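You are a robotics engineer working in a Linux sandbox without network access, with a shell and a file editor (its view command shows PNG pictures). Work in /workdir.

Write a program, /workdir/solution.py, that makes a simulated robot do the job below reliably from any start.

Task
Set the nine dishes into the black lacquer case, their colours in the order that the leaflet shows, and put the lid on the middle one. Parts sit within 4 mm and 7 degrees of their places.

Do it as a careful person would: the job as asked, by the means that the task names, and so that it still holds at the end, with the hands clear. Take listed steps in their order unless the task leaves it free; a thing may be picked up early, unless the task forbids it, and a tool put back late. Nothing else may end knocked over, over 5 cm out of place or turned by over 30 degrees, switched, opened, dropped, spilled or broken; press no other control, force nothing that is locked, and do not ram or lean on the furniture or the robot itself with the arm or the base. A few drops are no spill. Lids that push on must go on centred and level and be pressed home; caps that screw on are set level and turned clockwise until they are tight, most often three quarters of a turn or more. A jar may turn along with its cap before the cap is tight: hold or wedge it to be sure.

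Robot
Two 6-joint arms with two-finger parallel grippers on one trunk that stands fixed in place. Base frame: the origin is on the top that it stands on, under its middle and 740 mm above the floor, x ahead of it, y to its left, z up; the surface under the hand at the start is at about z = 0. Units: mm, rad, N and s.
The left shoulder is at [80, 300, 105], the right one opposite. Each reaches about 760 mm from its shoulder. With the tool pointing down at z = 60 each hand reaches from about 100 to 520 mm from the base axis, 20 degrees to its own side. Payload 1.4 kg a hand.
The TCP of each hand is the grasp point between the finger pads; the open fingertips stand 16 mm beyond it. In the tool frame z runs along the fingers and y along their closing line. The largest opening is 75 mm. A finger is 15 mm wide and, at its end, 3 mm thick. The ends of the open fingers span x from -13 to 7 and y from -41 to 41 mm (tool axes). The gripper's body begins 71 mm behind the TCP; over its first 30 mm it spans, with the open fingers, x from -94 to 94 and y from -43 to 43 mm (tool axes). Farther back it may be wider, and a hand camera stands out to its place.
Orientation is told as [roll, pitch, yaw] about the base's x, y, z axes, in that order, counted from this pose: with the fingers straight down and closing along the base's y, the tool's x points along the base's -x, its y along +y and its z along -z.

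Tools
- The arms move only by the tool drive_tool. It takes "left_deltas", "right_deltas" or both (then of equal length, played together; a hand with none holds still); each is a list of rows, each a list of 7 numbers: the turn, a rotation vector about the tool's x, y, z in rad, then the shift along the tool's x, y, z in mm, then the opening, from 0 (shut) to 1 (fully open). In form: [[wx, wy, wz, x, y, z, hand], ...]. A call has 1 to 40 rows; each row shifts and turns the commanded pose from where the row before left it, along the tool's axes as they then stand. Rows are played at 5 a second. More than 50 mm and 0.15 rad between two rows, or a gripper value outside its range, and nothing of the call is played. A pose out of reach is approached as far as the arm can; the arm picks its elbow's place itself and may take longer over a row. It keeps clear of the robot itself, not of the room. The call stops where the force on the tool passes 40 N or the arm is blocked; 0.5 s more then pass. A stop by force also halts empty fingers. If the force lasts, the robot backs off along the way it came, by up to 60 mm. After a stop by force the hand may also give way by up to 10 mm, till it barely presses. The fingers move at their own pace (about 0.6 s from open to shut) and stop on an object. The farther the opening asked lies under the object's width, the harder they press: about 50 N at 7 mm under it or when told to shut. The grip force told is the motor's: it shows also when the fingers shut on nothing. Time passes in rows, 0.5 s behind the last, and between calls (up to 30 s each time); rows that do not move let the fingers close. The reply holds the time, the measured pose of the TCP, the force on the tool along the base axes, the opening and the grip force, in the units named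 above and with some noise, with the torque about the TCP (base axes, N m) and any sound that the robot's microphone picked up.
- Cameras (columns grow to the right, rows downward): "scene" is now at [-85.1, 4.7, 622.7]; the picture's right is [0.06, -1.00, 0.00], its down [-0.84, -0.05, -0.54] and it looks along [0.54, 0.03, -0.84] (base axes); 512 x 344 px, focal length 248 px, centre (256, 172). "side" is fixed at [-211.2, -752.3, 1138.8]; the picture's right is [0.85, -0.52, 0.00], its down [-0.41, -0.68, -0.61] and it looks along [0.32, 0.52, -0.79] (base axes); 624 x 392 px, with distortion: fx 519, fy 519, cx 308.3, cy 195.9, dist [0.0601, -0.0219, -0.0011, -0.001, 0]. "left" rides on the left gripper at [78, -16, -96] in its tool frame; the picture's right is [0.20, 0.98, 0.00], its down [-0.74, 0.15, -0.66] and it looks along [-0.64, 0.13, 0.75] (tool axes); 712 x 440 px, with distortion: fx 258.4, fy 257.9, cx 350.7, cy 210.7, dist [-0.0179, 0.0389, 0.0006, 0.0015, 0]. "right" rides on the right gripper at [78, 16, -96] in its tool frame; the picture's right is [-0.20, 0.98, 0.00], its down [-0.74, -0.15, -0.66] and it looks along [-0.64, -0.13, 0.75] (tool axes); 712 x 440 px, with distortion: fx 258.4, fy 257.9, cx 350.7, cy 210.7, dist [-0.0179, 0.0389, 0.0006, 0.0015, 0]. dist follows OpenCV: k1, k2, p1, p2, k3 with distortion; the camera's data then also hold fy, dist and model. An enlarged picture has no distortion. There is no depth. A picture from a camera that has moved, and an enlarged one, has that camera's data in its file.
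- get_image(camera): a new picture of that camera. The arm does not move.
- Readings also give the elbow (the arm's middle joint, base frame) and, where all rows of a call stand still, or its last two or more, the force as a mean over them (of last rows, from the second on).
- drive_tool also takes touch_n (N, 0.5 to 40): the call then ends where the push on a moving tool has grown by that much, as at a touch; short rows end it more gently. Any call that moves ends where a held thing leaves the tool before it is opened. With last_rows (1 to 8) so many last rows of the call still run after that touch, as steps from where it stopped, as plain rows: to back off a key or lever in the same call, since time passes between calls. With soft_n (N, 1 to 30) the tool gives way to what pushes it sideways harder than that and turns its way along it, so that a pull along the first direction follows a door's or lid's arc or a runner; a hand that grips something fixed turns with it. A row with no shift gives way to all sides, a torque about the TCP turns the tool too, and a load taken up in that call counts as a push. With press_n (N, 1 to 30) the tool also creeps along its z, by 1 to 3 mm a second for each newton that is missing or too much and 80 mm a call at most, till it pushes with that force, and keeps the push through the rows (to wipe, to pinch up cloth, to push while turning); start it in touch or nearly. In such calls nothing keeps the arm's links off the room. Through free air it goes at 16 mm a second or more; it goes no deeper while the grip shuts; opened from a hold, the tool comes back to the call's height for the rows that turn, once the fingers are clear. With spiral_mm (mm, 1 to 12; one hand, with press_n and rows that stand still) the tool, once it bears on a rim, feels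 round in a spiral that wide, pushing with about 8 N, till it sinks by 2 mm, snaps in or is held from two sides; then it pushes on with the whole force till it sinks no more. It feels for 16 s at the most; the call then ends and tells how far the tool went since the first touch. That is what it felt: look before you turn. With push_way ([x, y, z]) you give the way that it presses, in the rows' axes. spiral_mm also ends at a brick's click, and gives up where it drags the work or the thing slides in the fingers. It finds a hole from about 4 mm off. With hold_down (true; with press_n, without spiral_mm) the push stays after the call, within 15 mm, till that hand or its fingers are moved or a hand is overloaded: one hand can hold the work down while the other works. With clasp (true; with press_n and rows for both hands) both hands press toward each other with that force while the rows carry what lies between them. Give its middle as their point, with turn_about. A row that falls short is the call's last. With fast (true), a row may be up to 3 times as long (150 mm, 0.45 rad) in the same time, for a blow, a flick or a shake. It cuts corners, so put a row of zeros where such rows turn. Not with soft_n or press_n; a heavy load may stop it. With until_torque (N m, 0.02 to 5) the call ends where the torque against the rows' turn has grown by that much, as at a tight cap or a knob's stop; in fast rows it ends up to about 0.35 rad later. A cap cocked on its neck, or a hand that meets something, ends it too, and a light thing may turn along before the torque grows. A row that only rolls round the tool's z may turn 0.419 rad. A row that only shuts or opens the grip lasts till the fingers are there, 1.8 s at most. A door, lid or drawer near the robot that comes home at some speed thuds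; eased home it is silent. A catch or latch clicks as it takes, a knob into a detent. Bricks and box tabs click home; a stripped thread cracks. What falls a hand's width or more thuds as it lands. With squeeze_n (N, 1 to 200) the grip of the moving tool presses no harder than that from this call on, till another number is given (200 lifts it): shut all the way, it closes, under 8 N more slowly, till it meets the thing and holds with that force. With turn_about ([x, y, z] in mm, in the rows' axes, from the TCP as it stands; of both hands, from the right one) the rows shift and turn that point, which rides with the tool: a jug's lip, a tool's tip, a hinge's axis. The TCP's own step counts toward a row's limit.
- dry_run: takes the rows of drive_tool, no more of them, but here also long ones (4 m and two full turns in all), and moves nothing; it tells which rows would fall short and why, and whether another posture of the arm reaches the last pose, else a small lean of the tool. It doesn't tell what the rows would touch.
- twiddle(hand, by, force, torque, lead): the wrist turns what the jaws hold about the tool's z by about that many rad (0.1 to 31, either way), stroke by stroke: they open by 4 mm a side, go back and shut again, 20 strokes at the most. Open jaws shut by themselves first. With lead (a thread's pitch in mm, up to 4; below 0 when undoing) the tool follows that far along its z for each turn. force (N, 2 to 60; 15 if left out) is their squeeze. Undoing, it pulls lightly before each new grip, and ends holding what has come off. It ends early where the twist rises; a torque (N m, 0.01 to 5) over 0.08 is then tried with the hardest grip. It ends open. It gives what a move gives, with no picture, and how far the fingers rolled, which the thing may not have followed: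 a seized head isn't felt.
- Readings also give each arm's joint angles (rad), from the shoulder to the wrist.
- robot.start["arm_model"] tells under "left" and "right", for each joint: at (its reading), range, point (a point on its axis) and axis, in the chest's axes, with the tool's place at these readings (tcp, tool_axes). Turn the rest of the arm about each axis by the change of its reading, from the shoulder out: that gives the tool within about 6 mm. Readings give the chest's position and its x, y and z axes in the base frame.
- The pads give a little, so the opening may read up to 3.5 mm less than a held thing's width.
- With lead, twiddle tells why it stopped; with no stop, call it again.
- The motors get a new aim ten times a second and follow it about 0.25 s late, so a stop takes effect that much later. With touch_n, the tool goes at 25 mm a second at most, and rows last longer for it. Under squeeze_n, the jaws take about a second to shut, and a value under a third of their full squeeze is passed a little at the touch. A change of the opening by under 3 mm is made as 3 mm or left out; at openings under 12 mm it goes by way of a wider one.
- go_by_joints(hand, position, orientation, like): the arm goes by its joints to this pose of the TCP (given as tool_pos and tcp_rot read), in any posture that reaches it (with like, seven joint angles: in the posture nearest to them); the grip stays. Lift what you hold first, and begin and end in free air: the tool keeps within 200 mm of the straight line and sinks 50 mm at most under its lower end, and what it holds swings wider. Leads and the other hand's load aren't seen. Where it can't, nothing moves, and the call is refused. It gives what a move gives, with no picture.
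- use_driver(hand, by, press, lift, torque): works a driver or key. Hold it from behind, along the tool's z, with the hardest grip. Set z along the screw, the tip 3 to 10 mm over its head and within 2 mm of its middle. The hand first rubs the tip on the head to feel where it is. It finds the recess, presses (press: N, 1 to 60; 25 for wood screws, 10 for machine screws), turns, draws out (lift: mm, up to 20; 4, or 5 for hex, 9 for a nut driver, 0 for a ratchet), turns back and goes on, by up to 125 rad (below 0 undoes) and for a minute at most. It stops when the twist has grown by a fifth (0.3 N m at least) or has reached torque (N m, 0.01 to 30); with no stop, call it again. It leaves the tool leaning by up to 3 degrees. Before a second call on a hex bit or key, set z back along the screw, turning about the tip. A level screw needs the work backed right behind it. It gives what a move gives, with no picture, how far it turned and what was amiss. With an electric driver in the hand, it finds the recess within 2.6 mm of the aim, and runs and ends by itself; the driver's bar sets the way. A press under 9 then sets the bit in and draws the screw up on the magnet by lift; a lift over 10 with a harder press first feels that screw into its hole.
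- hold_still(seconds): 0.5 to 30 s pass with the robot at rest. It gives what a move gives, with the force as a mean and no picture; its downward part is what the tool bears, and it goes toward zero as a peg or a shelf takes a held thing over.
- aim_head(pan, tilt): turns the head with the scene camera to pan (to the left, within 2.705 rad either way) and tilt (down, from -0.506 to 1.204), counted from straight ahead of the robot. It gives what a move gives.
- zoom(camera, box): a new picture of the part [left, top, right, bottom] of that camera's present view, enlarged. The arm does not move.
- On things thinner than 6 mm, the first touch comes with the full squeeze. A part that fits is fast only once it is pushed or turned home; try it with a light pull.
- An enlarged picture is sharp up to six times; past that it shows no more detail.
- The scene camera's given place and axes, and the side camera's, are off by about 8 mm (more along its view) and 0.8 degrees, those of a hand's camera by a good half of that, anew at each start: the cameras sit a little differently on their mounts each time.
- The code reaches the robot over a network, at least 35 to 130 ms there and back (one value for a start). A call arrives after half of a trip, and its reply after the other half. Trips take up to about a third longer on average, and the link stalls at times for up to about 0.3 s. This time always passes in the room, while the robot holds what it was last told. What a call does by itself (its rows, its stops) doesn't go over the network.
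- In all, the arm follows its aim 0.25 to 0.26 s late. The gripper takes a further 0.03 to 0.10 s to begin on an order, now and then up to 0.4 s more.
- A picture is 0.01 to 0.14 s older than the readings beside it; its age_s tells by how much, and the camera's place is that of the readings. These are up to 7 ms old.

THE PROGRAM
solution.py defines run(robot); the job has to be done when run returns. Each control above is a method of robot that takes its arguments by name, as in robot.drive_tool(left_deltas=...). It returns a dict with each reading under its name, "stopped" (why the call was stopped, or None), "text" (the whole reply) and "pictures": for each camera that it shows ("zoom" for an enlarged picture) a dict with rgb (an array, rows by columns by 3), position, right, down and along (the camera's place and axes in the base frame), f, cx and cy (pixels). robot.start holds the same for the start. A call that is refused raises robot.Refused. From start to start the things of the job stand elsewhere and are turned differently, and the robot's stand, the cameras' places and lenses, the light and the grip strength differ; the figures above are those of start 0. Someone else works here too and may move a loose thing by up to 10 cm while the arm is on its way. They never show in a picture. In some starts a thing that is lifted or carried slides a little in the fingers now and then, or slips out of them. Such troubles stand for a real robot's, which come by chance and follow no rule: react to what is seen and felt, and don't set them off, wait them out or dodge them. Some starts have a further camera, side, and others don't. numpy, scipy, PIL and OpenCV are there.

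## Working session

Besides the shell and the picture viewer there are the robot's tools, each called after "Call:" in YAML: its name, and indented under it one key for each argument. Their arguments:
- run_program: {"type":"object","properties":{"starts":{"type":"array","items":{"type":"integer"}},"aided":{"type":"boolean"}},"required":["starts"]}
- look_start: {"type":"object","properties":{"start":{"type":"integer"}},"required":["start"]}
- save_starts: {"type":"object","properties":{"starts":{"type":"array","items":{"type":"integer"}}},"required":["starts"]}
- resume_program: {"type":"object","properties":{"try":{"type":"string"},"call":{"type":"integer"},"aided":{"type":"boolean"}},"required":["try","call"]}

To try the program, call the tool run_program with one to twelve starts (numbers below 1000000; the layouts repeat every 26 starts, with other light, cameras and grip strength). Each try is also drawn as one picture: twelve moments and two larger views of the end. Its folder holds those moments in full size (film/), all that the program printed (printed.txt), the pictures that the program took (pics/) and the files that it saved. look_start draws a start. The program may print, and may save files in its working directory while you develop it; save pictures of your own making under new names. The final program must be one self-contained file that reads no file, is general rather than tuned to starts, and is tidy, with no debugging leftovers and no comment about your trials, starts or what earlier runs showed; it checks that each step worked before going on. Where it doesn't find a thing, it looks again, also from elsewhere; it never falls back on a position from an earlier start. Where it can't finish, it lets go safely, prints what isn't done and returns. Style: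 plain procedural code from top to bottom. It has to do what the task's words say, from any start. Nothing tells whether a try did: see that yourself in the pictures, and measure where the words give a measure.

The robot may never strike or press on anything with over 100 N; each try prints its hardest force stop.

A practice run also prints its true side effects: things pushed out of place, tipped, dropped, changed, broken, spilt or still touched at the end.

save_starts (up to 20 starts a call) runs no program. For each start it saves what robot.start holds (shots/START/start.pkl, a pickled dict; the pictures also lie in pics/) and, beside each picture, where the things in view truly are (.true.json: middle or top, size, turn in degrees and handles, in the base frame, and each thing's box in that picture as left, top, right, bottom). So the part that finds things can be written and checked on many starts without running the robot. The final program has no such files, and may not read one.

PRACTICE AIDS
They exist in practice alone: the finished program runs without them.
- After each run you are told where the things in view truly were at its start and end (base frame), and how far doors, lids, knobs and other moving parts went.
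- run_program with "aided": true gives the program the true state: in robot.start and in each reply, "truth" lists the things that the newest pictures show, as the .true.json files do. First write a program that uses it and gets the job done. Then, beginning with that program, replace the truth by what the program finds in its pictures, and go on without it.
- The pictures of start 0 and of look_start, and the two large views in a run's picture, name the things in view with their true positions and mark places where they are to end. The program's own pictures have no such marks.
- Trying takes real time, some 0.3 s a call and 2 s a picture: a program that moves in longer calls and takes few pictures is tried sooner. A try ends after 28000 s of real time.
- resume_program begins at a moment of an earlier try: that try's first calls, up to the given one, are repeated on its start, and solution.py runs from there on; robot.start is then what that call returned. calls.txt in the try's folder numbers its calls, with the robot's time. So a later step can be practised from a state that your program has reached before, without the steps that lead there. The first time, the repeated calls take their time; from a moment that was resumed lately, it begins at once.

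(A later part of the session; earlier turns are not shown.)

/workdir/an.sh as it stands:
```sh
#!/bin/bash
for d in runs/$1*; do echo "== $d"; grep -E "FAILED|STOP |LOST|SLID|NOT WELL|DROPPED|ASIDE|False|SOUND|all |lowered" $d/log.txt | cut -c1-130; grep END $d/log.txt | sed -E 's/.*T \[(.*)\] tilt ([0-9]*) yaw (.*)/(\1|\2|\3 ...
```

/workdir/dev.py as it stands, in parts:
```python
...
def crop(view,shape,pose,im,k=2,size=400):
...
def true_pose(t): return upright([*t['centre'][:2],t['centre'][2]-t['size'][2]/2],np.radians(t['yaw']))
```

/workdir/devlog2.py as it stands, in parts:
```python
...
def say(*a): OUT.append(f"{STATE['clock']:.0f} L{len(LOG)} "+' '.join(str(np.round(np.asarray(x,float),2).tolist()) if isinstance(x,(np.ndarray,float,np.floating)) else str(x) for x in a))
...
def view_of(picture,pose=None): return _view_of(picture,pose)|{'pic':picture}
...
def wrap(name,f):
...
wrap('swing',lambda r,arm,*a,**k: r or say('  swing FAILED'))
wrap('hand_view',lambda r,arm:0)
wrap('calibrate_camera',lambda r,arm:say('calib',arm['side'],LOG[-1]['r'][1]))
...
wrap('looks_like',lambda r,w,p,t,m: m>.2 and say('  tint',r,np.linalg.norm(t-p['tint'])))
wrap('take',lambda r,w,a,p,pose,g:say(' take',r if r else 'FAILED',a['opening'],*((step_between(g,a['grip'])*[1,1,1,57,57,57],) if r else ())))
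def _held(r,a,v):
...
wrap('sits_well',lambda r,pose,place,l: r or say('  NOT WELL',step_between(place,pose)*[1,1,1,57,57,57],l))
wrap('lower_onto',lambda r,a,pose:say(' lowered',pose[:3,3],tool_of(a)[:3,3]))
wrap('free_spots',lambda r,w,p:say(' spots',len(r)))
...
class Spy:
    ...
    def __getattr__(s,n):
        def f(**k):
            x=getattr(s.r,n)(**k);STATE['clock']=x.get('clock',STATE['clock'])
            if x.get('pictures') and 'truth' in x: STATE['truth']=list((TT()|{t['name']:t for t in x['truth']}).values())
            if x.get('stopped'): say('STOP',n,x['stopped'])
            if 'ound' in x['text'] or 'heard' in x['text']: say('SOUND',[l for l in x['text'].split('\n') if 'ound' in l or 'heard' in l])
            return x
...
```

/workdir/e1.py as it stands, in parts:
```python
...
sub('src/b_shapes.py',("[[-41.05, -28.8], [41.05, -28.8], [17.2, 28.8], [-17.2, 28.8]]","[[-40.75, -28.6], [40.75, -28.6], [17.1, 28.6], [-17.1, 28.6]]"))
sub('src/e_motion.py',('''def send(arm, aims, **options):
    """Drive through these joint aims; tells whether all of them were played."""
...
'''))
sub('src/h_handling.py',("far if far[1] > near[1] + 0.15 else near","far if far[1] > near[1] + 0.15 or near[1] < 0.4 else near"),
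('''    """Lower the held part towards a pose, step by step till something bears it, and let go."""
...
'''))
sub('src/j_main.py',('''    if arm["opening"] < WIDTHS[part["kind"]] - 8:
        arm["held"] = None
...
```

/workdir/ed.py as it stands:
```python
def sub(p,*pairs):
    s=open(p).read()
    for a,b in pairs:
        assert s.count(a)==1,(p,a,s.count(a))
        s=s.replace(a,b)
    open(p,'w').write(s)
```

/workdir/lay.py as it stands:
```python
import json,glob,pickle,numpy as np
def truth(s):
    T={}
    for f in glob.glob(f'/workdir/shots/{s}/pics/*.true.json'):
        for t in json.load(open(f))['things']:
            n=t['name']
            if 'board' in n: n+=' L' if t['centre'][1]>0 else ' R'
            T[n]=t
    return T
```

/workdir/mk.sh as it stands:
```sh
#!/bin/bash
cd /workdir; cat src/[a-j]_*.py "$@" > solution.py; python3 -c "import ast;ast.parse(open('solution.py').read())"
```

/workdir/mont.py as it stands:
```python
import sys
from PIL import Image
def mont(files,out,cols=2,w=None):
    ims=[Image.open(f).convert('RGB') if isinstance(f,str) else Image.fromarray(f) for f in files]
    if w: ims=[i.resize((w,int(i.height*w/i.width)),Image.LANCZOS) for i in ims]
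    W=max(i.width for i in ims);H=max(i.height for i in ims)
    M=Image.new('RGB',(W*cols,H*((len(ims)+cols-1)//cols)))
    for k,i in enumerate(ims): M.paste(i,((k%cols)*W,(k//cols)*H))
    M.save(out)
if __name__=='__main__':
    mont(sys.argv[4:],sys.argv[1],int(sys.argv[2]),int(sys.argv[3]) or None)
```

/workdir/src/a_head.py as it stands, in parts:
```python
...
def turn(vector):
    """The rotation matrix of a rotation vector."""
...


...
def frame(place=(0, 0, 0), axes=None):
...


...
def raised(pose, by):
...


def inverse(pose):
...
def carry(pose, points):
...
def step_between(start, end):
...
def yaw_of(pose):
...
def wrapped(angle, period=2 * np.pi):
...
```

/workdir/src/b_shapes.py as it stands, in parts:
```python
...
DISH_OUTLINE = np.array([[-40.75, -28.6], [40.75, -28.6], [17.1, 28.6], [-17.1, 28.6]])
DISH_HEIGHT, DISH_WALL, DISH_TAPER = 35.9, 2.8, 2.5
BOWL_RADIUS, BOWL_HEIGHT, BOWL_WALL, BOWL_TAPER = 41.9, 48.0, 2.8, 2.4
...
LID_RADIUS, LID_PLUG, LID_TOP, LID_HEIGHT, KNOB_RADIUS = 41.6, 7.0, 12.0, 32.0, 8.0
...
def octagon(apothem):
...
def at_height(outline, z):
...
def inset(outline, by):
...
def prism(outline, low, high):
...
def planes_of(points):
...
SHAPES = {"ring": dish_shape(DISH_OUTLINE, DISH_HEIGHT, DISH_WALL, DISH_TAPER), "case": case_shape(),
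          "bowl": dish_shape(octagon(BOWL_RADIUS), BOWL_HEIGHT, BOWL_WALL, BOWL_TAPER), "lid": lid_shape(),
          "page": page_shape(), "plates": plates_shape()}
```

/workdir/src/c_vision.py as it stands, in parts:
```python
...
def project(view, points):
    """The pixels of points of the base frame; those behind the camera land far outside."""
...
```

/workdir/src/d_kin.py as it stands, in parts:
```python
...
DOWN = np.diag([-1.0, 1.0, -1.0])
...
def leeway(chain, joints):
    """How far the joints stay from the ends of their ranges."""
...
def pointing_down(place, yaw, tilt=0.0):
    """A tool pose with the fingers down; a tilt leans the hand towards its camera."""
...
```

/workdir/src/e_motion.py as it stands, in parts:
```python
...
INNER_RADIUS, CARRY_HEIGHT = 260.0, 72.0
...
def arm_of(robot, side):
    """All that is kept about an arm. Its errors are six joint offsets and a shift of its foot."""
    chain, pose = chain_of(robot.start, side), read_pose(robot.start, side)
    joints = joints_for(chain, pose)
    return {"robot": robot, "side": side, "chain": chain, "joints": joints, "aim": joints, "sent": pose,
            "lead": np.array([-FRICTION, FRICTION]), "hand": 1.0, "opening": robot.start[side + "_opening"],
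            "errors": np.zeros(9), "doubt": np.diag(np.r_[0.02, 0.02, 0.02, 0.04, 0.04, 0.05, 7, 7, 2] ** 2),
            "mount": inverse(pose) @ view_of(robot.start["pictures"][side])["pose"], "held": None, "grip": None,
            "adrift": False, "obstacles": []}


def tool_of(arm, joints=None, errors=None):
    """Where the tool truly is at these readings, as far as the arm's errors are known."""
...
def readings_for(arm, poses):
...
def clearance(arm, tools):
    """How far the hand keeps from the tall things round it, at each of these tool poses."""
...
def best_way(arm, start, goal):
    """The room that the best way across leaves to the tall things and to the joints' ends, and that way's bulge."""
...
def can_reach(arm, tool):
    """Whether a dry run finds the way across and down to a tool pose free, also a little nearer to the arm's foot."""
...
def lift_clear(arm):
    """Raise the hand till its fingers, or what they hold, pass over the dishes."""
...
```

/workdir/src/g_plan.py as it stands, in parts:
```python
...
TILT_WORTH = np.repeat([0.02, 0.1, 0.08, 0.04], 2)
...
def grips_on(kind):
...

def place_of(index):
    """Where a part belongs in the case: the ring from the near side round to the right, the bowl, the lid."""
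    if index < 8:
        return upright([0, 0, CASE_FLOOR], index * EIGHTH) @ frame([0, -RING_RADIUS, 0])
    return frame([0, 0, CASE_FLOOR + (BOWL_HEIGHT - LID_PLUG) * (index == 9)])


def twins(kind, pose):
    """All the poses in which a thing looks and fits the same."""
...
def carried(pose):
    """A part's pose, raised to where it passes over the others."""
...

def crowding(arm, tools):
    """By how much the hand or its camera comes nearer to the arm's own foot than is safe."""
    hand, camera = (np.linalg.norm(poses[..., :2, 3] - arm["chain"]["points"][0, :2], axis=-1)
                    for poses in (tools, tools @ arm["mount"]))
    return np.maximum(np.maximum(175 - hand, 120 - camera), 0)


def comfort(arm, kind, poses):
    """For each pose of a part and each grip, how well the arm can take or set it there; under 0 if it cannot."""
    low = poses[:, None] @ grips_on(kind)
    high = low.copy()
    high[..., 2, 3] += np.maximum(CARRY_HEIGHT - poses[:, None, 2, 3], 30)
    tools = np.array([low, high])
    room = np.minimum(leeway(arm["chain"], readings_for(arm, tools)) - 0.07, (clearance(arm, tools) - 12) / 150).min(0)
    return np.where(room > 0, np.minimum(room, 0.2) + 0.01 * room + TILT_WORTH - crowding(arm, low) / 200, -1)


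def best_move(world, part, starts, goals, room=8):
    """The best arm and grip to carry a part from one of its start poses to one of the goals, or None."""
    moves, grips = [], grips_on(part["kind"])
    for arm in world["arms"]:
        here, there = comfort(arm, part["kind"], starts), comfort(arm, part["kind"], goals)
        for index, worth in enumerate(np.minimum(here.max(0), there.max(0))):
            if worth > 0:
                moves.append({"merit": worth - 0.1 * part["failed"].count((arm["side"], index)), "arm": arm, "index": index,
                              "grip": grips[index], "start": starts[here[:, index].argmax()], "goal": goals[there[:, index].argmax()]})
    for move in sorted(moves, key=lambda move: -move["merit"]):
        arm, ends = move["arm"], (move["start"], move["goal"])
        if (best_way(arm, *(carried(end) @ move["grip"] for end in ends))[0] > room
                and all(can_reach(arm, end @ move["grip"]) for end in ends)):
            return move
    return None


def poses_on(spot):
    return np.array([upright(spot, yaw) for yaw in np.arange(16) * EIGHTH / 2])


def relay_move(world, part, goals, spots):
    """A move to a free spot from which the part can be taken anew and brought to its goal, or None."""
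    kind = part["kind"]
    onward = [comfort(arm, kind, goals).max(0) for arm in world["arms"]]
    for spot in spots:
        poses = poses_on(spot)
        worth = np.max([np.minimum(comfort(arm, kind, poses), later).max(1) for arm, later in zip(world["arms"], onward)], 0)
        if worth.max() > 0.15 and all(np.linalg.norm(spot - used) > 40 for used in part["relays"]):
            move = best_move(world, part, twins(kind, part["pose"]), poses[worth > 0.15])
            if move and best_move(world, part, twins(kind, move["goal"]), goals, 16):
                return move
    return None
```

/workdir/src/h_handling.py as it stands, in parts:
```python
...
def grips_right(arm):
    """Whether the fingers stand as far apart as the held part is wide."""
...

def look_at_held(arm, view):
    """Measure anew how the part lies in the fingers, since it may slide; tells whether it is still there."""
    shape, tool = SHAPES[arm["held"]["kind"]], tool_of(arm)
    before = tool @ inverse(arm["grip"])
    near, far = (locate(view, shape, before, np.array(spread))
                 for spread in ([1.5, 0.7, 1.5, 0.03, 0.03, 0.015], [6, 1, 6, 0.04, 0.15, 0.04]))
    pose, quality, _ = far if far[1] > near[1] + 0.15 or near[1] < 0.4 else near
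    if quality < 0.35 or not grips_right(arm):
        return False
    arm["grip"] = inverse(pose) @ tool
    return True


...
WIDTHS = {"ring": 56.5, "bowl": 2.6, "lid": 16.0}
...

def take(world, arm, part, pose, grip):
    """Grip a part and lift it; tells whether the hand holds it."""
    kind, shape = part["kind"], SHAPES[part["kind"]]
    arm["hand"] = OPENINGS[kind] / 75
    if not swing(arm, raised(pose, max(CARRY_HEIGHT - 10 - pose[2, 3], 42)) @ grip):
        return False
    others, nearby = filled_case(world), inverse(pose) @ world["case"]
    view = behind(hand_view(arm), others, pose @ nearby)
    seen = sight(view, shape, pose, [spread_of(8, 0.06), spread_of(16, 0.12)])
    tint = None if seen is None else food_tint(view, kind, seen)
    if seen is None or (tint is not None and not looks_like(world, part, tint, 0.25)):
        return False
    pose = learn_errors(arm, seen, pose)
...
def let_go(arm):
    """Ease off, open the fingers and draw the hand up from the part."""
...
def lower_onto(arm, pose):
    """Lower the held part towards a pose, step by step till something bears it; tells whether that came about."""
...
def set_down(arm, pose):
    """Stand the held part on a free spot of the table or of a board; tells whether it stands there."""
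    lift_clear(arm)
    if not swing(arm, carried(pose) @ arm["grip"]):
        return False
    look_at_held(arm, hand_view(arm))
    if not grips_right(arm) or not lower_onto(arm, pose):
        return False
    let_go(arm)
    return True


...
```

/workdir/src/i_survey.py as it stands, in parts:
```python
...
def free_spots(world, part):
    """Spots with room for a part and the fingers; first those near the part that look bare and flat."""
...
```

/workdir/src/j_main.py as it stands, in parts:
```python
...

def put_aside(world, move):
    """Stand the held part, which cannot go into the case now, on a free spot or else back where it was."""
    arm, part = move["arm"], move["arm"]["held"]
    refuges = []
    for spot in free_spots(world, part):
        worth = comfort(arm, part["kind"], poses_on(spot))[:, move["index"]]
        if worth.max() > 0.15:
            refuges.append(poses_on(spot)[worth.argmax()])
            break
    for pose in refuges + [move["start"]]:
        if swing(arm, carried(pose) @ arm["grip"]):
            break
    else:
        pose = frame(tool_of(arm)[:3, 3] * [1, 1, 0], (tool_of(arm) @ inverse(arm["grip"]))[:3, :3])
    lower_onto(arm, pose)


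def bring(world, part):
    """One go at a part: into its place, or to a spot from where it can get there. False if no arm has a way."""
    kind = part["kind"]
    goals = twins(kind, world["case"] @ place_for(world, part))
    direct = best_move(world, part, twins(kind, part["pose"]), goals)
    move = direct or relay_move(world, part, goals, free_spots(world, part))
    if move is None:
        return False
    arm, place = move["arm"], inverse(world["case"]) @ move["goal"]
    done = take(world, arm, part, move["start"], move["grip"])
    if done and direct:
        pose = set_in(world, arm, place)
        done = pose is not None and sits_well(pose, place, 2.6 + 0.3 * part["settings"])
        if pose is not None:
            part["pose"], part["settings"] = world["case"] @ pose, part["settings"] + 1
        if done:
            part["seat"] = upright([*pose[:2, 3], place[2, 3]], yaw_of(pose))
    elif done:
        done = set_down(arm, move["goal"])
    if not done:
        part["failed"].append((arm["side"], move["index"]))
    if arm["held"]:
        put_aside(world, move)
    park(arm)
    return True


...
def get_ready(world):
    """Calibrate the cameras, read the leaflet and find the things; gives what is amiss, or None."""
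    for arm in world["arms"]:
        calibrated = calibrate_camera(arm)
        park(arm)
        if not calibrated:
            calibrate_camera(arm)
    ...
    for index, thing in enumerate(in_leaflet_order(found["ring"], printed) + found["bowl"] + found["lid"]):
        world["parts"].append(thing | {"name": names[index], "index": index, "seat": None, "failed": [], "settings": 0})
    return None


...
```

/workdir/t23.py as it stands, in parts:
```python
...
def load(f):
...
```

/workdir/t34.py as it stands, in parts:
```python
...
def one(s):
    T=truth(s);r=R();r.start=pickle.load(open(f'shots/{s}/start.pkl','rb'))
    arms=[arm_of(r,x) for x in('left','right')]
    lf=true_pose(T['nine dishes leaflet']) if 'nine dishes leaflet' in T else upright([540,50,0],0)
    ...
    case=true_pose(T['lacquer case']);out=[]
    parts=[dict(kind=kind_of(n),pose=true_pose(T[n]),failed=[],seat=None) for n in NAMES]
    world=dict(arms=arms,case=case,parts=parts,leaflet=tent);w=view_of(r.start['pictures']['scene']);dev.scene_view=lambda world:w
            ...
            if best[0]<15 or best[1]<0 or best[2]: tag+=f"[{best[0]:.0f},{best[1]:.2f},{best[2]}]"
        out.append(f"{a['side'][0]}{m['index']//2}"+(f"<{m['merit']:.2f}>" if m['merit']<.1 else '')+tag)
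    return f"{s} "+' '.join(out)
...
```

```bash
cd /workdir && cat > e2.py <<'E'
from ed import sub
import re
s=open('src/j_main.py').read()
a=s.index('def put_aside');b=s.index('def bring')
s=s[:a]+'''def put_aside(world, move):
    """Stand the held part, which cannot go into the case now, on a free spot, where it was, or else under the hand."""
    arm, part = move["arm"], move["arm"]["held"]
    lift_clear(arm)
    refuges = []
    for spot in free_spots(world, part):
        worth = comfort(arm, part["kind"], poses_on(spot))[:, move["index"]]
        if worth.max() > 0.15:
            refuges.append(poses_on(spot)[worth.argmax()])
        if len(refuges) == 2:
            break
    for pose in refuges + [move["start"]]:
        if is_empty(arm) or set_down(arm, pose):
            break
    else:
        hanging = tool_of(arm) @ inverse(arm["grip"])
        lower_onto(arm, raised(hanging, -hanging[2, 3]))
        let_go(arm)
    arm["held"] = None


'''+s[b:]
open('src/j_main.py','w').write(s)
sub('src/h_handling.py',('''def look_at_held(''','''def is_empty(arm):
    return arm["opening"] < 0.3 * WIDTHS[arm["held"]["kind"]]


def look_at_held('''),
("if not grips_right(arm) or not lower_onto(arm, pose):","if is_empty(arm) or not lower_onto(arm, pose):"))
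sub('src/j_main.py',('''        done = set_down(arm, move["goal"])
''','''        done = set_down(arm, move["goal"])
        part["relays"].append(move["goal"][:3, 3])
'''),
('''        world["parts"].append(thing | {"name": names[index], "index": index, "seat": None, "failed": [], "settings": 0})
''','''        world["parts"].append(thing | {"name": names[index], "index": index, "seat": None,
                                       "failed": [], "relays": [], "settings": 0})
'''))
sub('t34.py',("failed=[],","failed=[],relays=[],"),("    arms=[arm_of","    r.dry_run=lambda **k:{'text':'ok'}\n    arms=[arm_of"),
("        out.append(f\"{a['side'][0]}","        cr=float(crowding(a,m['start']@m['grip']));tag+=f'C{cr:.0f}'*(cr>0)\n        out.append(f\"{a['side'][0]}"))
E
python3 e2.py && time python3 t34.py
```

```text
0 r1 l1 l2 r1 r1R(116,0s,[340.0, -425.0]) l1 r2 l1 l2 r1
1 NONER(47,2s,None) l2 l3C25 r1C2 r0<0.03> l1 r2 l1 l2 r1
2 r1 l1 l1<0.04>R(94,0s,[140.0, 175.0])C23 r2 r3<0.08> l1 r3 l1 l2 r2
3 r1 r3[19,0.39,-70] l1 r1C17 r1 l1C9 r2 l1 l1 r1
4 r1 l2 l1R(108,0s,[140.0, 75.0]) r1 r1R(144,0s,[367.0, -395.0]) l2 r2 l1 l2 r1
5 r1 l1 l1R(83,0s,[329.0, 474.0]) r1 r1R(113,0s,[389.0, -329.0]) l1 r1R(182,0s,[312.0, -446.0]) l1 l2 r2
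6 l2[19,0.31,-30] l1C2 l1 r1C7 r2 l1 r1R(112,1s,[215.0, -125.0])C22 l1 l1 r2
7 r1 l1 l1R(76,0s,[115.0, 100.0]) r1R(96,0s,[298.0, -308.0]) r3 l1 r1R(170,0s,[327.0, -469.0]) l1 l2 r2
8 r1R(61,0s,[187.0, -162.0]) l1 l2 r1C12 r1 l1C33 r3 l1 l1 r1
9 r0R(88,0s,[140.0, -150.0]) l2 l3 r2 r3 l2 r3 l1 l2 r2
10 r1C8 l1 l2 r1 r2 l1 r1R(192,0s,[326.0, -469.0]) l1 l2 r2
11 r1 l1 l2 r2 r3 l1 r3<0.05> l1 l2 r2
12 r1 l1 l2 r2 r3 l1 r3 l1 l1 r2
13 r1R(65,0s,[226.0, -191.0])C19 l1 l1R(78,0s,[233.0, 439.0]) r1 r2 l1 r3C8 l1 l2 r2
14 r1 l2 l2 r1 r3 l1 r1<0.04>R(183,0s,[140.0, -175.0]) l1 l2 r2
15 r1 r2[20,0.29,-70] l1R(48,0s,[115.0, 75.0])C13 r1C6 r1 l1C6 r1C12 l1 l2 r1
16 r1[-8,0.20,30] NONER(98,2s,None) NONER(98,2s,None) NONER(112,2s,None) NONER(131,2s,None) NONER(154,3s,None) NONER(188,3s,None) l2 NONER(228,4s,None) NONER(260,5s,None)
17 r1[20,0.23,70] l1 l1R(76,0s,[140.0, 125.0]) r2 r3 l1 r0R(173,0s,[115.0, -100.0]) l1 l1 r2
18 r1R(66,0s,[242.0, -108.0]) l1 l2 r2 r3 l1 r1R(178,0s,[165.0, -175.0]) l1 l1 r2
19 r1 l1 l1R(93,0s,[303.0, 432.0]) r2 r1R(127,0s,[376.0, -333.0]) l1 r3<0.06> l1 l2 r2
20 NONER(54,2s,None) l2 l1<0.00>R(75,0s,[140.0, 25.0])C34 r1 r2 l1C20 r2 l1 l2 r1
21 r1R(90,0s,[209.0, -191.0])C33 l1 l1R(97,0s,[165.0, 50.0]) r2 r1R(129,0s,[165.0, 25.0]) l1R(145,0s,[271.0, 355.0]) r1R(189,0s,[115.0, -125.0]) l1 l2 r2
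22 r1C3 l2 l1R(103,0s,[140.0, 150.0]) r1 r1R(145,0s,[367.0, -345.0]) l1R(172,0s,[330.0, 320.0]) r3 l1 l2 r2
23 r1 l1 l1R(77,0s,[232.0, 474.0]) r1 r1R(110,0s,[381.0, -344.0]) l1 r3 l1 l2 r1
24 r1R(65,0s,[251.0, -160.0]) l1 l1R(95,0s,[352.0, 465.0]) r1 r2 l1 r3 l1 l2 r2
25 r1 l1 l2 r1 r2 l1 r1R(174,0s,[265.0, -400.0])C26 l1 l2 r2
real	0m30.823s
user	0m48.870s
sys	0m0.238s
```

```bash
cd /workdir && cat > t42.py <<'E'
from dev import *
import dev
from lay import truth
class R: pass
for s,n in ((1,'carrot dish'),(20,'carrot dish'),(20,'egg yolk dish'),(8,'pepper dish'),(21,'carrot dish')):
    T=truth(s);r=R();r.start=pickle.load(open(f'shots/{s}/start.pkl','rb'))
    arms=[arm_of(r,x) for x in('left','right')]
    P=true_pose(T[n]);print(s,n,T[n]['centre'],T[n]['yaw'],T[n]['tilt'])
    for a,o in zip(arms,arms[::-1]):
        a['obstacles']=[planes_of(prism(f,0,400)) for f in (octagon(45)+[30,0],octagon(55)+o['chain']['points'][0,:2])]
        low=P@grips_on('ring');hi=low.copy();hi[:,2,3]+=65
        q=readings_for(a,low)
        print(a['side'],'lee',np.minimum(leeway(a['chain'],q),leeway(a['chain'],readings_for(a,hi))).round(2),'clear',clearance(a,low).round(),'crowd',crowding(a,low).round())
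        f=a['chain']['points'][0,:2];d=low[:,:2,3]-f
        print('   rad',np.linalg.norm(d,axis=1).round(),'roll',np.array([wrapped(yaw_of(l[:3,:3]@DOWN)-np.arctan2(x[1],x[0])) for l,x in zip(low,d)]).round(2),'cam',np.linalg.norm((low@a['mount'])[:,:2,3]-f,axis=1).round())
E
python3 t42.py
```

```text
1 carrot dish [180.0, -264.0, 26.0] 142.0 0
left lee [-1. -1. -1. -1. -1. -1. -1. -1.] clear [2. 0. 3. 4. 5. 3. 7. 3.] crowd [0. 0. 0. 0. 0. 0. 0. 0.]
   rad [581. 572. 581. 572. 581. 572. 581. 573.] roll [-2.45  0.7  -2.45  0.7  -2.45  0.7  -2.45  0.7 ] cam [634. 526. 646. 517. 655. 510. 663. 504.]
right lee [ 0.07  0.18 -0.04  0.2  -0.23  0.2  -0.39  0.18] clear [100. 100. 100. 100. 100. 100. 100.  82.] crowd [47. 53. 46. 53. 47. 53. 47. 53.]
   rad [128. 122. 129. 122. 128. 122. 128. 122.] roll [ 2.22 -0.99  2.22 -0.99  2.22 -0.99  2.22 -0.99] cam [179. 118. 191. 120. 201. 123. 209. 126.]
20 carrot dish [170.0, -236.0, 26.0] 118.0 0
left lee [-1. -1. -1. -1. -1. -1. -1. -1.] clear [25. 28. 25. 22. 23. 24. 25. 25.] crowd [0. 0. 0. 0. 0. 0. 0. 0.]
   rad [553. 542. 553. 542. 553. 542. 552. 542.] roll [-2.86  0.29 -2.86  0.29 -2.86  0.29 -2.86  0.29] cam [625. 473. 638. 460. 649. 449. 658. 441.]
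right lee [0.14 0.14 0.12 0.11 0.08 0.07 0.02 0.  ] clear [100. 100. 100.  97. 100.  84. 100.  67.] crowd [48. 47. 48. 47. 48. 47. 48. 47.]
   rad [127. 128. 127. 128. 127. 128. 127. 128.] roll [ 1.58 -1.65  1.58 -1.65  1.58 -1.65  1.57 -1.65] cam [136. 168. 144. 175. 152. 182. 158. 187.]
20 egg yolk dish [175.0, 381.0, 26.0] 122.0 0
left lee [0.17 0.16 0.16 0.14 0.12 0.1  0.06 0.03] clear [100. 100. 100. 100. 100. 100. 100. 100.] crowd [35. 34. 35. 34. 35. 34. 35. 34.]
   rad [140. 141. 140. 141. 140. 141. 140. 141.] roll [ 1.56 -1.66  1.56 -1.67  1.56 -1.66  1.55 -1.66] cam [175. 154. 181. 163. 187. 170. 192. 176.]
right lee [-1. -1. -1. -1. -1. -1. -1. -1.] clear [40. 43. 37. 37. 36. 38. 40. 40.] crowd [0. 0. 0. 0. 0. 0. 0. 0.]
   rad [686. 695. 686. 695. 686. 695. 687. 694.] roll [ 0.73 -2.42  0.73 -2.42  0.73 -2.42  0.73 -2.42] cam [620. 764. 610. 775. 602. 784. 597. 791.]
8 pepper dish [241.0, 325.0, 26.0] 168.0 0
left lee [-0.65  0.27 -0.71  0.36 -0.77  0.44 -0.82  0.46] clear [100. 100. 100. 100. 100. 100. 100. 100.] crowd [ 0. 21.  0. 33.  0. 42.  0. 49.]
   rad [188. 178. 188. 178. 188. 178. 188. 178.] roll [ 2.8  -0.36  2.81 -0.36  2.81 -0.36  2.8  -0.36] cam [268.  99. 281.  87. 292.  78. 300.  71.]
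right lee [-1. -1. -1. -1. -1. -1. -1. -1.] clear [ 31.  10.  42.  -8.  55. -21.  70. -36.] crowd [0. 0. 0. 0. 0. 0. 0. 0.]
   rad [651. 650. 651. 650. 651. 650. 651. 650.] roll [ 1.65 -1.51  1.65 -1.51  1.65 -1.51  1.65 -1.51] cam [648. 665. 650. 666. 653. 667. 655. 668.]
21 carrot dish [209.0, -191.0, 23.0] 39.0 11
left lee [-1. -1. -1. -1. -1. -1. -1. -1.] clear [ 22.  44.   5.  56.  -5.  69. -14.  83.] crowd [0. 0. 0. 0. 0. 0. 0. 0.]
   rad [515. 511. 515. 511. 515. 511. 515. 511.] roll [ 1.97 -1.19  1.97 -1.19  1.97 -1.19  1.97 -1.19] cam [564. 472. 571. 469. 577. 467. 581. 466.]
right lee [ 0.29 -1.02  0.38 -1.03  0.48 -1.04  0.44 -1.05] clear [100. 100. 100. 100. 100. 100. 100. 100.] crowd [19.  0. 33.  0. 44.  0. 53.  0.]
   rad [179. 190. 179. 190. 179. 190. 179. 190.] roll [ 0.05 -3.09  0.05 -3.09  0.05 -3.09  0.05 -3.09] cam [101. 269.  87. 283.  76. 294.  67. 303.]
```

```bash
cd /workdir && cat > t43.py <<'E'
from dev import *
S=[s for s in pickle.load(open('/tmp/bias.pkl','rb')) if s['held']['shape']=='ring']
ims=[];seen=set()
for s in S:
    if s['name'] in seen: continue
    seen.add(s['name']);l=s['held'];v=view_of(l['pic'],l['pose']);P=l['r'][0];k=4
    im=cv2.resize(np.uint8(255*(v['rgb']/255)**.6),None,fx=k,fy=k,interpolation=cv2.INTER_CUBIC)
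    for z,col in ((27,(0,255,0)),(20,(0,255,255))):
        o=at_height(inset(DISH_OUTLINE,2.8+2.5*(1-z/36)),z);u=(project(v,carry(P,o))+.5)*k-.5
        cv2.polylines(im,[np.int32(u*16)],True,col,1,cv2.LINE_AA,4)
    ims.append(crop(v,SHAPES['ring'],P,im,k,480))
mont(ims,'m1.png',4)
E
python3 t43.py
cat > t44.py <<'E'
from dev import *
import re
d=pickle.load(open('runs/017_start125/dry.pkl','rb'))
rows=[]
for rad,roll,tilt,t in d:
    m=re.search(r'row ([\d, ]+) \(row (\d+): ([^;]*); short by ([\d.]+)',t)
    b=-.5;T=pointing_down([60+rad*np.cos(b),300+rad*np.sin(b),40],b+roll,tilt)
    r=lambda p:round(np.linalg.norm(carry(T,p)[:2]-[60,300]))
    rows.append((r([-44,0,-100]),r([-44,0,-166]),r([78,-16,-96]),m is None,rad,roll,tilt))
for x in sorted(rows)[:48]:
    if x[2]>92: print(*x)
E
python3 t44.py
```

```text
108 112 157 False 110 -1.8 0.3
108 112 178 False 110 1.8 0.3
109 109 138 False 110 -1.8 0
109 109 161 False 110 1.8 0
115 108 107 False 110 -1.2 0.3
115 108 134 False 110 1.2 0.3
127 127 154 False 130 -1.8 0
127 127 179 False 130 1.8 0
128 132 173 False 130 -1.8 0.3
128 132 195 False 130 1.8 0.3
132 132 95 False 110 -1.2 0
132 132 125 False 110 1.2 0
135 128 119 False 130 -1.2 0.3
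135 128 148 False 130 1.2 0.3
146 146 172 True 150 -1.8 0
146 146 197 True 150 1.8 0
148 152 189 True 150 -1.8 0.3
148 152 212 True 150 1.8 0.3
152 152 110 True 130 -1.2 0
152 152 141 True 130 1.2 0
155 148 133 True 150 -1.2 0.3
155 148 163 True 150 1.2 0.3
160 144 103 True 150 0.6 0.3
166 166 190 True 170 -1.8 0
166 166 216 True 170 1.8 0
168 168 94 True 130 0.6 0
168 172 206 True 170 -1.8 0.3
168 172 230 True 170 1.8 0.3
171 171 126 True 150 -1.2 0
171 171 158 True 150 1.2 0
175 168 148 True 170 -1.2 0.3
175 168 179 True 170 1.2 0.3
180 164 118 True 170 0.6 0.3
```

View /workdir/m1.png

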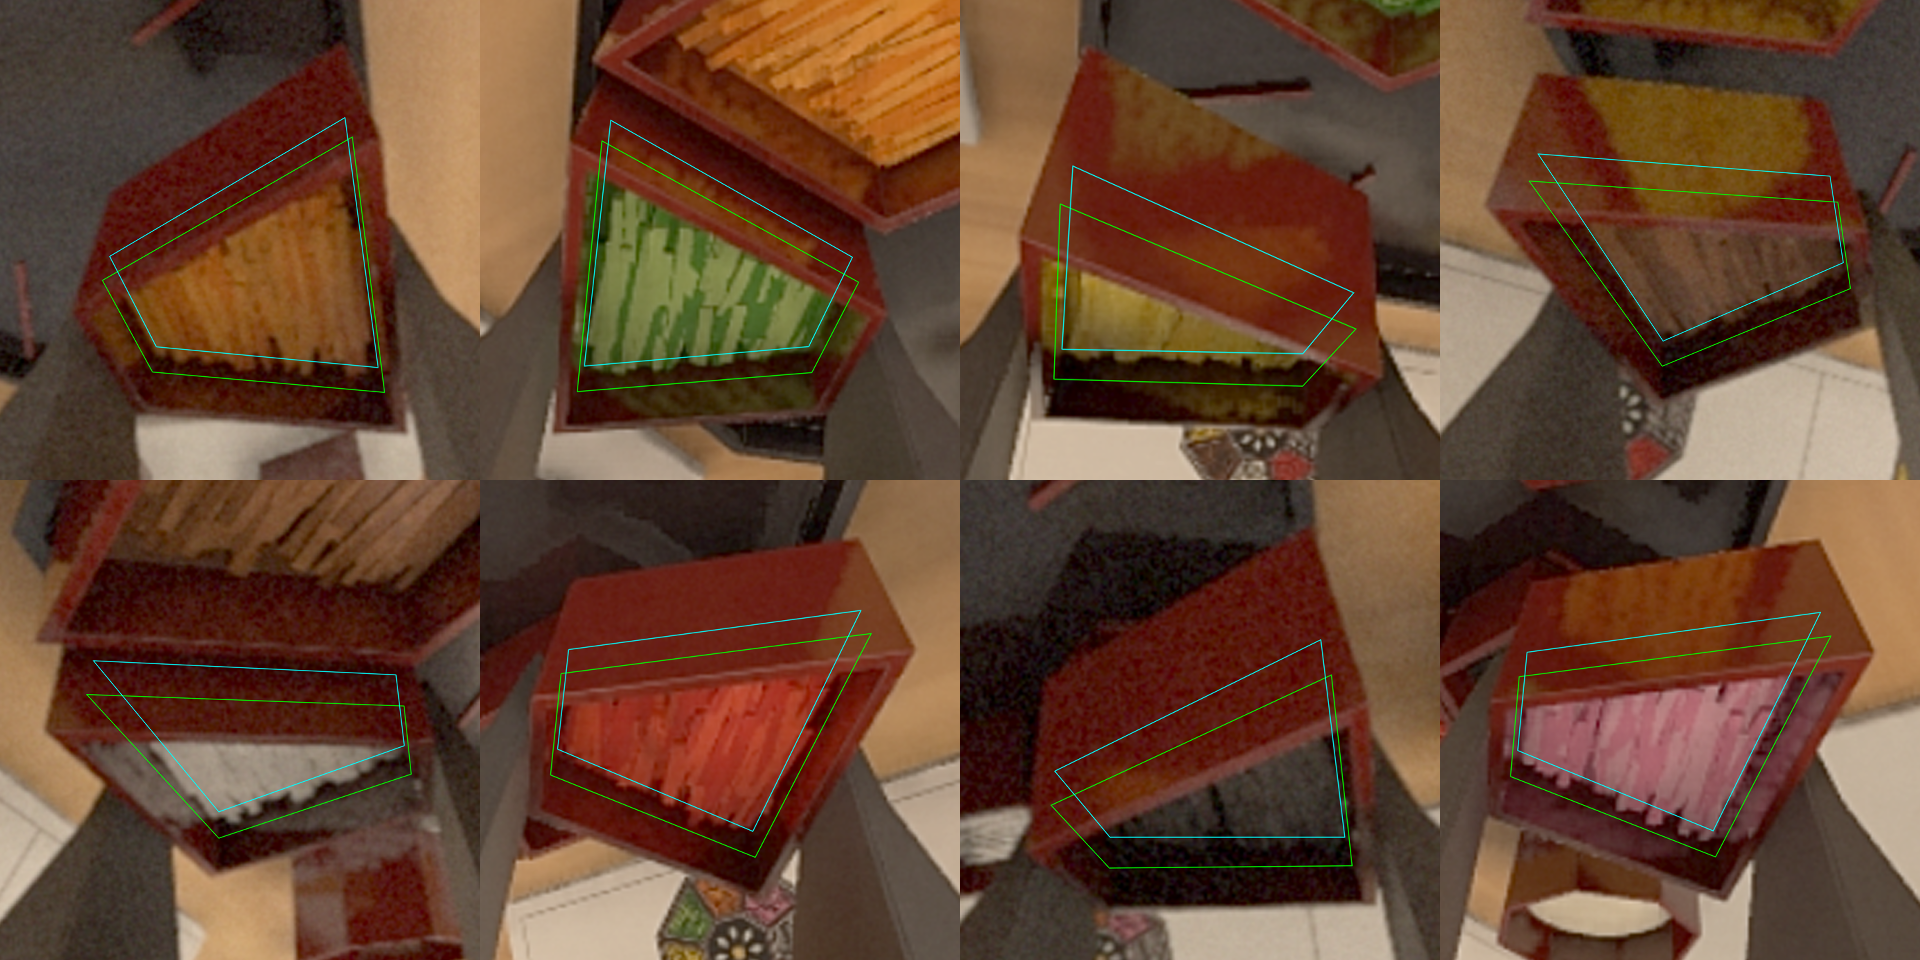

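```bash
cd /workdir && grep -h -B2 -E "take True [0-3]\.[0-9] " runs/01[56]*/log.txt | grep -v tint | cut -c1-120; grep -h -B2 -E "take True 1[0-9]\.[0-9] " runs/01[56]*/log.txt | grep -v tint | cut -c1-120; grep -n "WIDTHS\|OPENINGS\|HOVER\|grips_on\|\"index\"\]" src/*.py | cut -c1-170
```

```text
872 L730  move ('left', 3, 0.27)
895 L735  take True 2.2 [0.96, -1.05, 0.53, -2.26, 0.08, 0.44]
--
746 L601  move ('left', 4, 0.24)
767 L606  take True 2.4 [0.35, 0.36, 0.65, 2.69, 0.41, -1.06]
--
825 L852  move ('left', 3, 0.27)
847 L857  take True 2.4 [0.32, -0.98, -0.84, -2.26, -0.06, 0.46]
--
965 L899  move ('left', 0, 0.25)
988 L904  take True 2.2 [1.36, 0.47, -0.86, 2.37, 0.09, -0.18]
--
1049 L847  move ('left', 1, 0.29)
1069 L852  take True 2.4 [-0.42, -0.88, 0.42, -2.51, -0.36, -0.26]
--
1232 L930  move ('left', 5, 0.24)
1256 L937  take True 2.2 [0.02, -1.01, -0.24, -2.12, -0.17, 1.04]
932 L765  move ('right', 2, 0.27)
956 L772  take True 16.2 [-2.2, 0.25, -1.2, 0.24, -0.51, 0.04]
--
805 L636  move ('right', 4, 0.24)
828 L641  take True 16.2 [0.52, 0.21, 0.62, -0.06, -0.14, -0.16]
--
878 L881  move ('right', 4, 0.24)
901 L886  take True 16.5 [1.2, 0.15, 0.34, 0.12, -0.71, -0.09]
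--
1024 L934  move ('right', 0, 0.3)
1046 L939  take True 16.3 [0.05, 0.02, 3.15, 0.36, -0.3, -0.1]
--
1106 L888  move ('right', 4, 0.24)
1130 L893  take True 16.3 [0.07, 0.2, 0.9, 0.28, 0.29, -0.43]
--
1301 L979  move ('right', 6, 0.21)
1325 L984  take True 16.4 [0.58, 0.27, 0.09, 0.11, 0.08, 0.05]
src/g_plan.py:19:def grips_on(kind):
src/g_plan.py:49:    low = poses[:, None] @ grips_on(kind)
src/g_plan.py:59:    moves, grips = [], grips_on(part["kind"])
src/h_handling.py:49:    width = WIDTHS[arm["held"]["kind"]]
src/h_handling.py:54:    return arm["opening"] < 0.3 * WIDTHS[arm["held"]["kind"]]
src/h_handling.py:82:WIDTHS = {"ring": 56.5, "bowl": 2.6, "lid": 16.0}
src/h_handling.py:83:OPENINGS = {"ring": 75.0, "bowl": 20.0, "lid": 45.0}
src/h_handling.py:84:HOVER = {"ring": 29.0, "bowl": 19.0, "lid": 28.0}
src/h_handling.py:99:    arm["hand"] = OPENINGS[kind] / 75
src/h_handling.py:109:    for above, limit in ((HOVER[kind], 3.0), (0, 2.0)):
src/h_handling.py:134:    set_fingers(arm, max(WIDTHS[part["kind"]] + 13, arm["opening"] + 8))
src/h_handling.py:136:    glide(arm, raised(tool_of(arm), HOVER[part["kind"]] + 8))
src/j_main.py:10:    return place_of(part["index"])
src/j_main.py:43:        worth = comfort(arm, part["kind"], poses_on(spot))[:, move["index"]]
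src/j_main.py:79:        part["failed"].append((arm["side"], move["index"]))
```

```bash
cd /workdir && cat > e3.py <<'E'
from ed import sub
s=open('src/g_plan.py').read()
a=s.index('TILTS =');b=s.index('def place_of')
s=s[:a]+'''TILT_WORTH = {0.0: 0.02, 0.15: 0.1, 0.3: 0.08, 0.45: 0.04}


def holds_at(y, top, depth, width, opening, cant=0.0, cost=0.0):
    """The ways to hold a part with the fingers closing along its y axis and their tips at a depth under its top.

    Each has the tool's pose in the part's frame as its grip. The cant lays the pads flat on a tapered wall.
    """
    holds = []
    for tilt, worth in TILT_WORTH.items():
        for yaw in (0, np.pi):
            tool = frame(axes=turn([cant, 0, 0])) @ pointing_down([0, 0, 0], yaw, tilt)
            tips = [-np.cos(yaw) * depth * (0.29 - 0.8 * np.tan(tilt)), y, top - depth + 6 * np.sin(tilt)]
            holds.append({"grip": frame(tips - 16 * tool[:3, 2]) @ tool, "worth": worth - cost, "width": width,
                          "opening": opening, "hover": depth + 11})
    return holds


# A ring dish is held across its ends or, where the arm has no room for that, by the wall of one end.
HOLDS = {"ring": holds_at(0, DISH_HEIGHT, 19, 56.5, 75) + holds_at(27, DISH_HEIGHT, 10, 2.6, 20, -0.06, 0.12)
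                 + holds_at(-27, DISH_HEIGHT, 10, 2.6, 20, 0.06, 0.12),
         "bowl": holds_at(BOWL_RADIUS - BOWL_WALL / 2, BOWL_HEIGHT, 8.5, 2.6, 20, -0.04),
         "lid": holds_at(0, LID_HEIGHT, 15, 16, 45)}


'''+s[b:]
a=s.index('def crowding');b=s.index('def poses_on')
s=s[:a]+'''def crowding(arm, tools):
    """By how much the gripper's body or its camera comes nearer to the arm's own foot than is safe."""
    body, camera = (np.linalg.norm((tools @ part)[..., :2, 3] - arm["chain"]["points"][0, :2], axis=-1)
                    for part in (frame([-44, 0, -120]), arm["mount"]))
    return np.maximum(np.maximum(170 - body, 120 - camera), 0)


def comfort(arm, kind, poses):
    """For each pose of a part and each hold, how well the arm can take or set it there; under 0 if it cannot."""
    low = poses[:, None] @ np.array([hold["grip"] for hold in HOLDS[kind]])
    high = low.copy()
    high[..., 2, 3] += np.maximum(CARRY_HEIGHT - poses[:, None, 2, 3], 30)
    tools = np.array([low, high])
    room = np.minimum(leeway(arm["chain"], readings_for(arm, tools)) - 0.07, (clearance(arm, tools) - 12) / 150).min(0)
    worth = np.minimum(room, 0.2) + 0.01 * room + [hold["worth"] for hold in HOLDS[kind]] - crowding(arm, low) / 200
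    return np.where(room > 0, worth, -1)


def best_move(world, part, starts, goals, room=8):
    """The best arm and hold to carry a part from one of its start poses to one of the goals, or None."""
    moves, kind = [], part["kind"]
    for arm in world["arms"]:
        here, there = comfort(arm, kind, starts), comfort(arm, kind, goals)
        for index, worth in enumerate(np.minimum(here.max(0), there.max(0))):
            if worth > 0:
                moves.append({"merit": worth - 0.1 * part["failed"].count((arm["side"], index)),
                              "arm": arm, "index": index, "hold": HOLDS[kind][index],
                              "start": starts[here[:, index].argmax()], "goal": goals[there[:, index].argmax()]})
    for move in sorted(moves, key=lambda move: -move["merit"]):
        arm, grip, ends = move["arm"], move["hold"]["grip"], (move["start"], move["goal"])
        if (best_way(arm, *(carried(end) @ grip for end in ends))[0] > room
                and all(can_reach(arm, end @ grip) for end in ends)):
            return move
    return None


'''+s[b:]
open('src/g_plan.py','w').write(s)
sub('src/h_handling.py',('''    width = WIDTHS[arm["held"]["kind"]]
''','''    width = arm["hold"]["width"]
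'''),('0.3 * WIDTHS[arm["held"]["kind"]]','0.3 * arm["hold"]["width"]'),
('''WIDTHS = {"ring": 56.5, "bowl": 2.6, "lid": 16.0}
OPENINGS = {"ring": 75.0, "bowl": 20.0, "lid": 45.0}
HOVER = {"ring": 29.0, "bowl": 19.0, "lid": 28.0}
''',''),
('def take(world, arm, part, pose, grip):','def take(world, arm, part, pose, hold):'),
('''    kind, shape = part["kind"], SHAPES[part["kind"]]
    arm["hand"] = OPENINGS[kind] / 75
''','''    kind, shape, grip = part["kind"], SHAPES[part["kind"]], hold["grip"]
    arm["hand"], arm["hold"] = hold["opening"] / 75, hold
'''),('HOVER[kind], 3.0','hold["hover"], 3.0'),('WIDTHS[part["kind"]] + 13','arm["hold"]["width"] + 13'),('HOVER[part["kind"]] + 8','arm["hold"]["hover"] + 8'))
sub('src/j_main.py',('move["start"], move["grip"])','move["start"], move["hold"])'))
sub('src/e_motion.py',('''"held": None, "grip": None,
            "adrift"''','''"adrift": False,
            "held": None, "hold": None, "grip": None, "adrift"'''),('"grip": None, "adrift": False,','"grip": None,'))
sub('devlog2.py',("step_between(g,a['grip'])","step_between(g['grip'],a['grip'])"),
("wrap('hand_view',lambda r,arm:0)","wrap('can_reach',lambda r,arm,t: r or say('  dry REJECT',arm['side'],t[:3,3],crowding(arm,t),STATE.get('dry')))\nwrap('regain_aim',lambda r,arm:say('  regain',arm['side'],arm['adrift']))"),
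("say(' lowered',pose","say(' lowered',r,pose"),
("            if x.get('stopped')","            if n=='dry_run': STATE['dry']=x['text'][:130]\n            if 'out of reach' in x['text']: say('SHORT',[l for l in x['text'].split('\\n') if 'out of reach' in l])\n            if x.get('stopped')"))
sub('an.sh',('SOUND|','SOUND|SHORT|REJECT|regain|'))
s=open('t34.py').read().replace("m['grip']","m['hold']['grip']").replace("{m['index']//2}","{'_nw'[m['index']//8].strip('_')}{m['index']%8//2}");open('t34.py','w').write(s)
E
python3 e3.py && time python3 t34.py
```

```text
0 r1 l1 l2 r1 r1R(116,0s,[340.0, -425.0]) l1 r2 l1 l1 r1
1 r1<0.07>C32 l2 ln2 r1 r0<0.03> l1 r2 l1 l2 r1
2 r1 l1 l1<0.04>R(94,0s,[140.0, 175.0])C23 r2 r3<0.09> l1 r3 l1 l2 r2
3 r1 r3[19,0.39,-70] l1 r1C8 r1 l1C4 r2 l1 l1 r1
4 r1 l2 l1R(108,0s,[140.0, 75.0]) r1 r1R(144,0s,[367.0, -395.0]) l2 r2 l1 l2 r1
5 r1 l1 l1R(83,0s,[329.0, 474.0]) r1 r1R(113,0s,[389.0, -329.0]) l1 r1R(182,0s,[312.0, -446.0]) l1 l1 r2
6 l2[19,0.31,-30] l1 l1 r1 r2 l1 rn3[20,0.25,30]C1 l1 l1 r2
7 r1 l1 ln1<0.05> r1R(96,0s,[298.0, -308.0]) r3 l1 r1R(170,0s,[327.0, -469.0]) l1 l1 r2
8 r1R(61,0s,[187.0, -162.0]) l1 l2 r1C6 r1 l1C33 r3 l1 l1 r1
9 r1<0.04>R(88,0s,[140.0, -175.0]) l2 l3 r2 r3 l2 r3 l1 l2 r2
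10 r1C8 l1 l2 r1 r2 l1 r1R(192,0s,[326.0, -469.0]) l1 l2 r2
11 r1 l1 l2 r2 r3 l1 r3<0.05> l1 l2 r2
12 r1 l1 l2 r2 r3 l1 rn3 l1 l1 r2
13 r1R(65,0s,[226.0, -191.0])C19 l1 l1R(78,0s,[233.0, 439.0]) r1 r2 l1 r3C8 l1 l1 r2
14 r1 l2 l2 r1 r3 l1 rn1<0.05>R(183,0s,[140.0, -175.0]) l1 l2 r2
15 r1 r2[20,0.29,-70] l1R(48,0s,[115.0, 75.0])C13 r1C3 r1 l1 r1C12 l1 l1 r1
16 r1[-8,0.20,30] lw2[20,0.27,-70][20,0.41,-70] NONER(98,4s,None) NONER(112,5s,None) NONER(131,6s,None) NONER(154,7s,None) NONER(188,8s,None) lw2 NONER(228,4s,None) NONER(260,4s,None)
17 r1[20,0.23,70] l1 l1R(76,0s,[140.0, 125.0]) r2 r3 l1 rn3 l1 l1 r2
18 r1R(66,0s,[242.0, -108.0]) l1 l2 r2 rn2 l1 rn3<0.08> l1 l1 r2
19 r1 l1 l1R(93,0s,[303.0, 432.0]) r2 r1R(127,0s,[376.0, -333.0]) l1 r3<0.06> l1 l1 r2
20 rw1<0.00>R(54,0s,[140.0, -125.0])C5 l2 lw1<0.04>R(75,0s,[115.0, 50.0]) r1 r2 l1C5 r2 l1 l2 r1
21 r1R(90,0s,[209.0, -191.0])C33 l1 l1R(97,0s,[165.0, 50.0]) r2 r1R(129,0s,[165.0, 25.0]) l1R(145,0s,[271.0, 355.0]) r1R(189,0s,[115.0, -125.0]) l1 l1 r2
22 r1C3 l2 ln1R(103,0s,[140.0, 150.0]) r1 r1R(145,0s,[367.0, -345.0]) l1R(172,0s,[330.0, 320.0]) r3 l1 l2 r2
23 r1 l1 ln1<0.06> r1 r1R(110,0s,[381.0, -344.0]) l1 r3 l1 l1 r1
24 r1R(65,0s,[251.0, -160.0]) l1 l1R(95,0s,[352.0, 465.0]) r1 r2 l1 r3 l1 l1 r2
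25 r1 l1 l2 r1 r2 l1 r1R(174,0s,[265.0, -400.0])C26 l1 l1 r2
real	0m47.213s
user	1m4.860s
sys	0m0.212s
```

```bash
cd /workdir && cat > e4.py <<'E'
from ed import sub
sub('src/g_plan.py',("under 0 if it cannot","-1 if it cannot"),("            if worth > 0:\n","            if worth > -0.2:\n"),
('''def relay_move(world, part, goals, spots):
    """A move to a free spot from which the part can be taken anew and brought to its goal, or None."""
''','''def relay_move(world, part, goals, spots):
    """A move to a free spot from which the part can be taken anew and brought to its goal, or None."""
'''))
sub('src/j_main.py',('''    direct = best_move(world, part, twins(kind, part["pose"]), goals)
    move = direct or relay_move(world, part, goals, free_spots(world, part))
    if move is None:
''','''    move = direct = best_move(world, part, twins(kind, part["pose"]), goals)
    if direct is None or direct["merit"] < 0.06:
        relay = relay_move(world, part, goals, free_spots(world, part))
        if relay and (direct is None or relay["merit"] > direct["merit"] + 0.03):
            move = relay
    if move is None:
'''),("    if done and direct:","    if done and move is direct:"))
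E
python3 e4.py && ./mk.sh devlog2.py && rm -f runs/01[0-5]*/log.pkl && df -h /workdir | tail -1
```

```text
/dev/vda        252G  5.1G   77G   7% /
```

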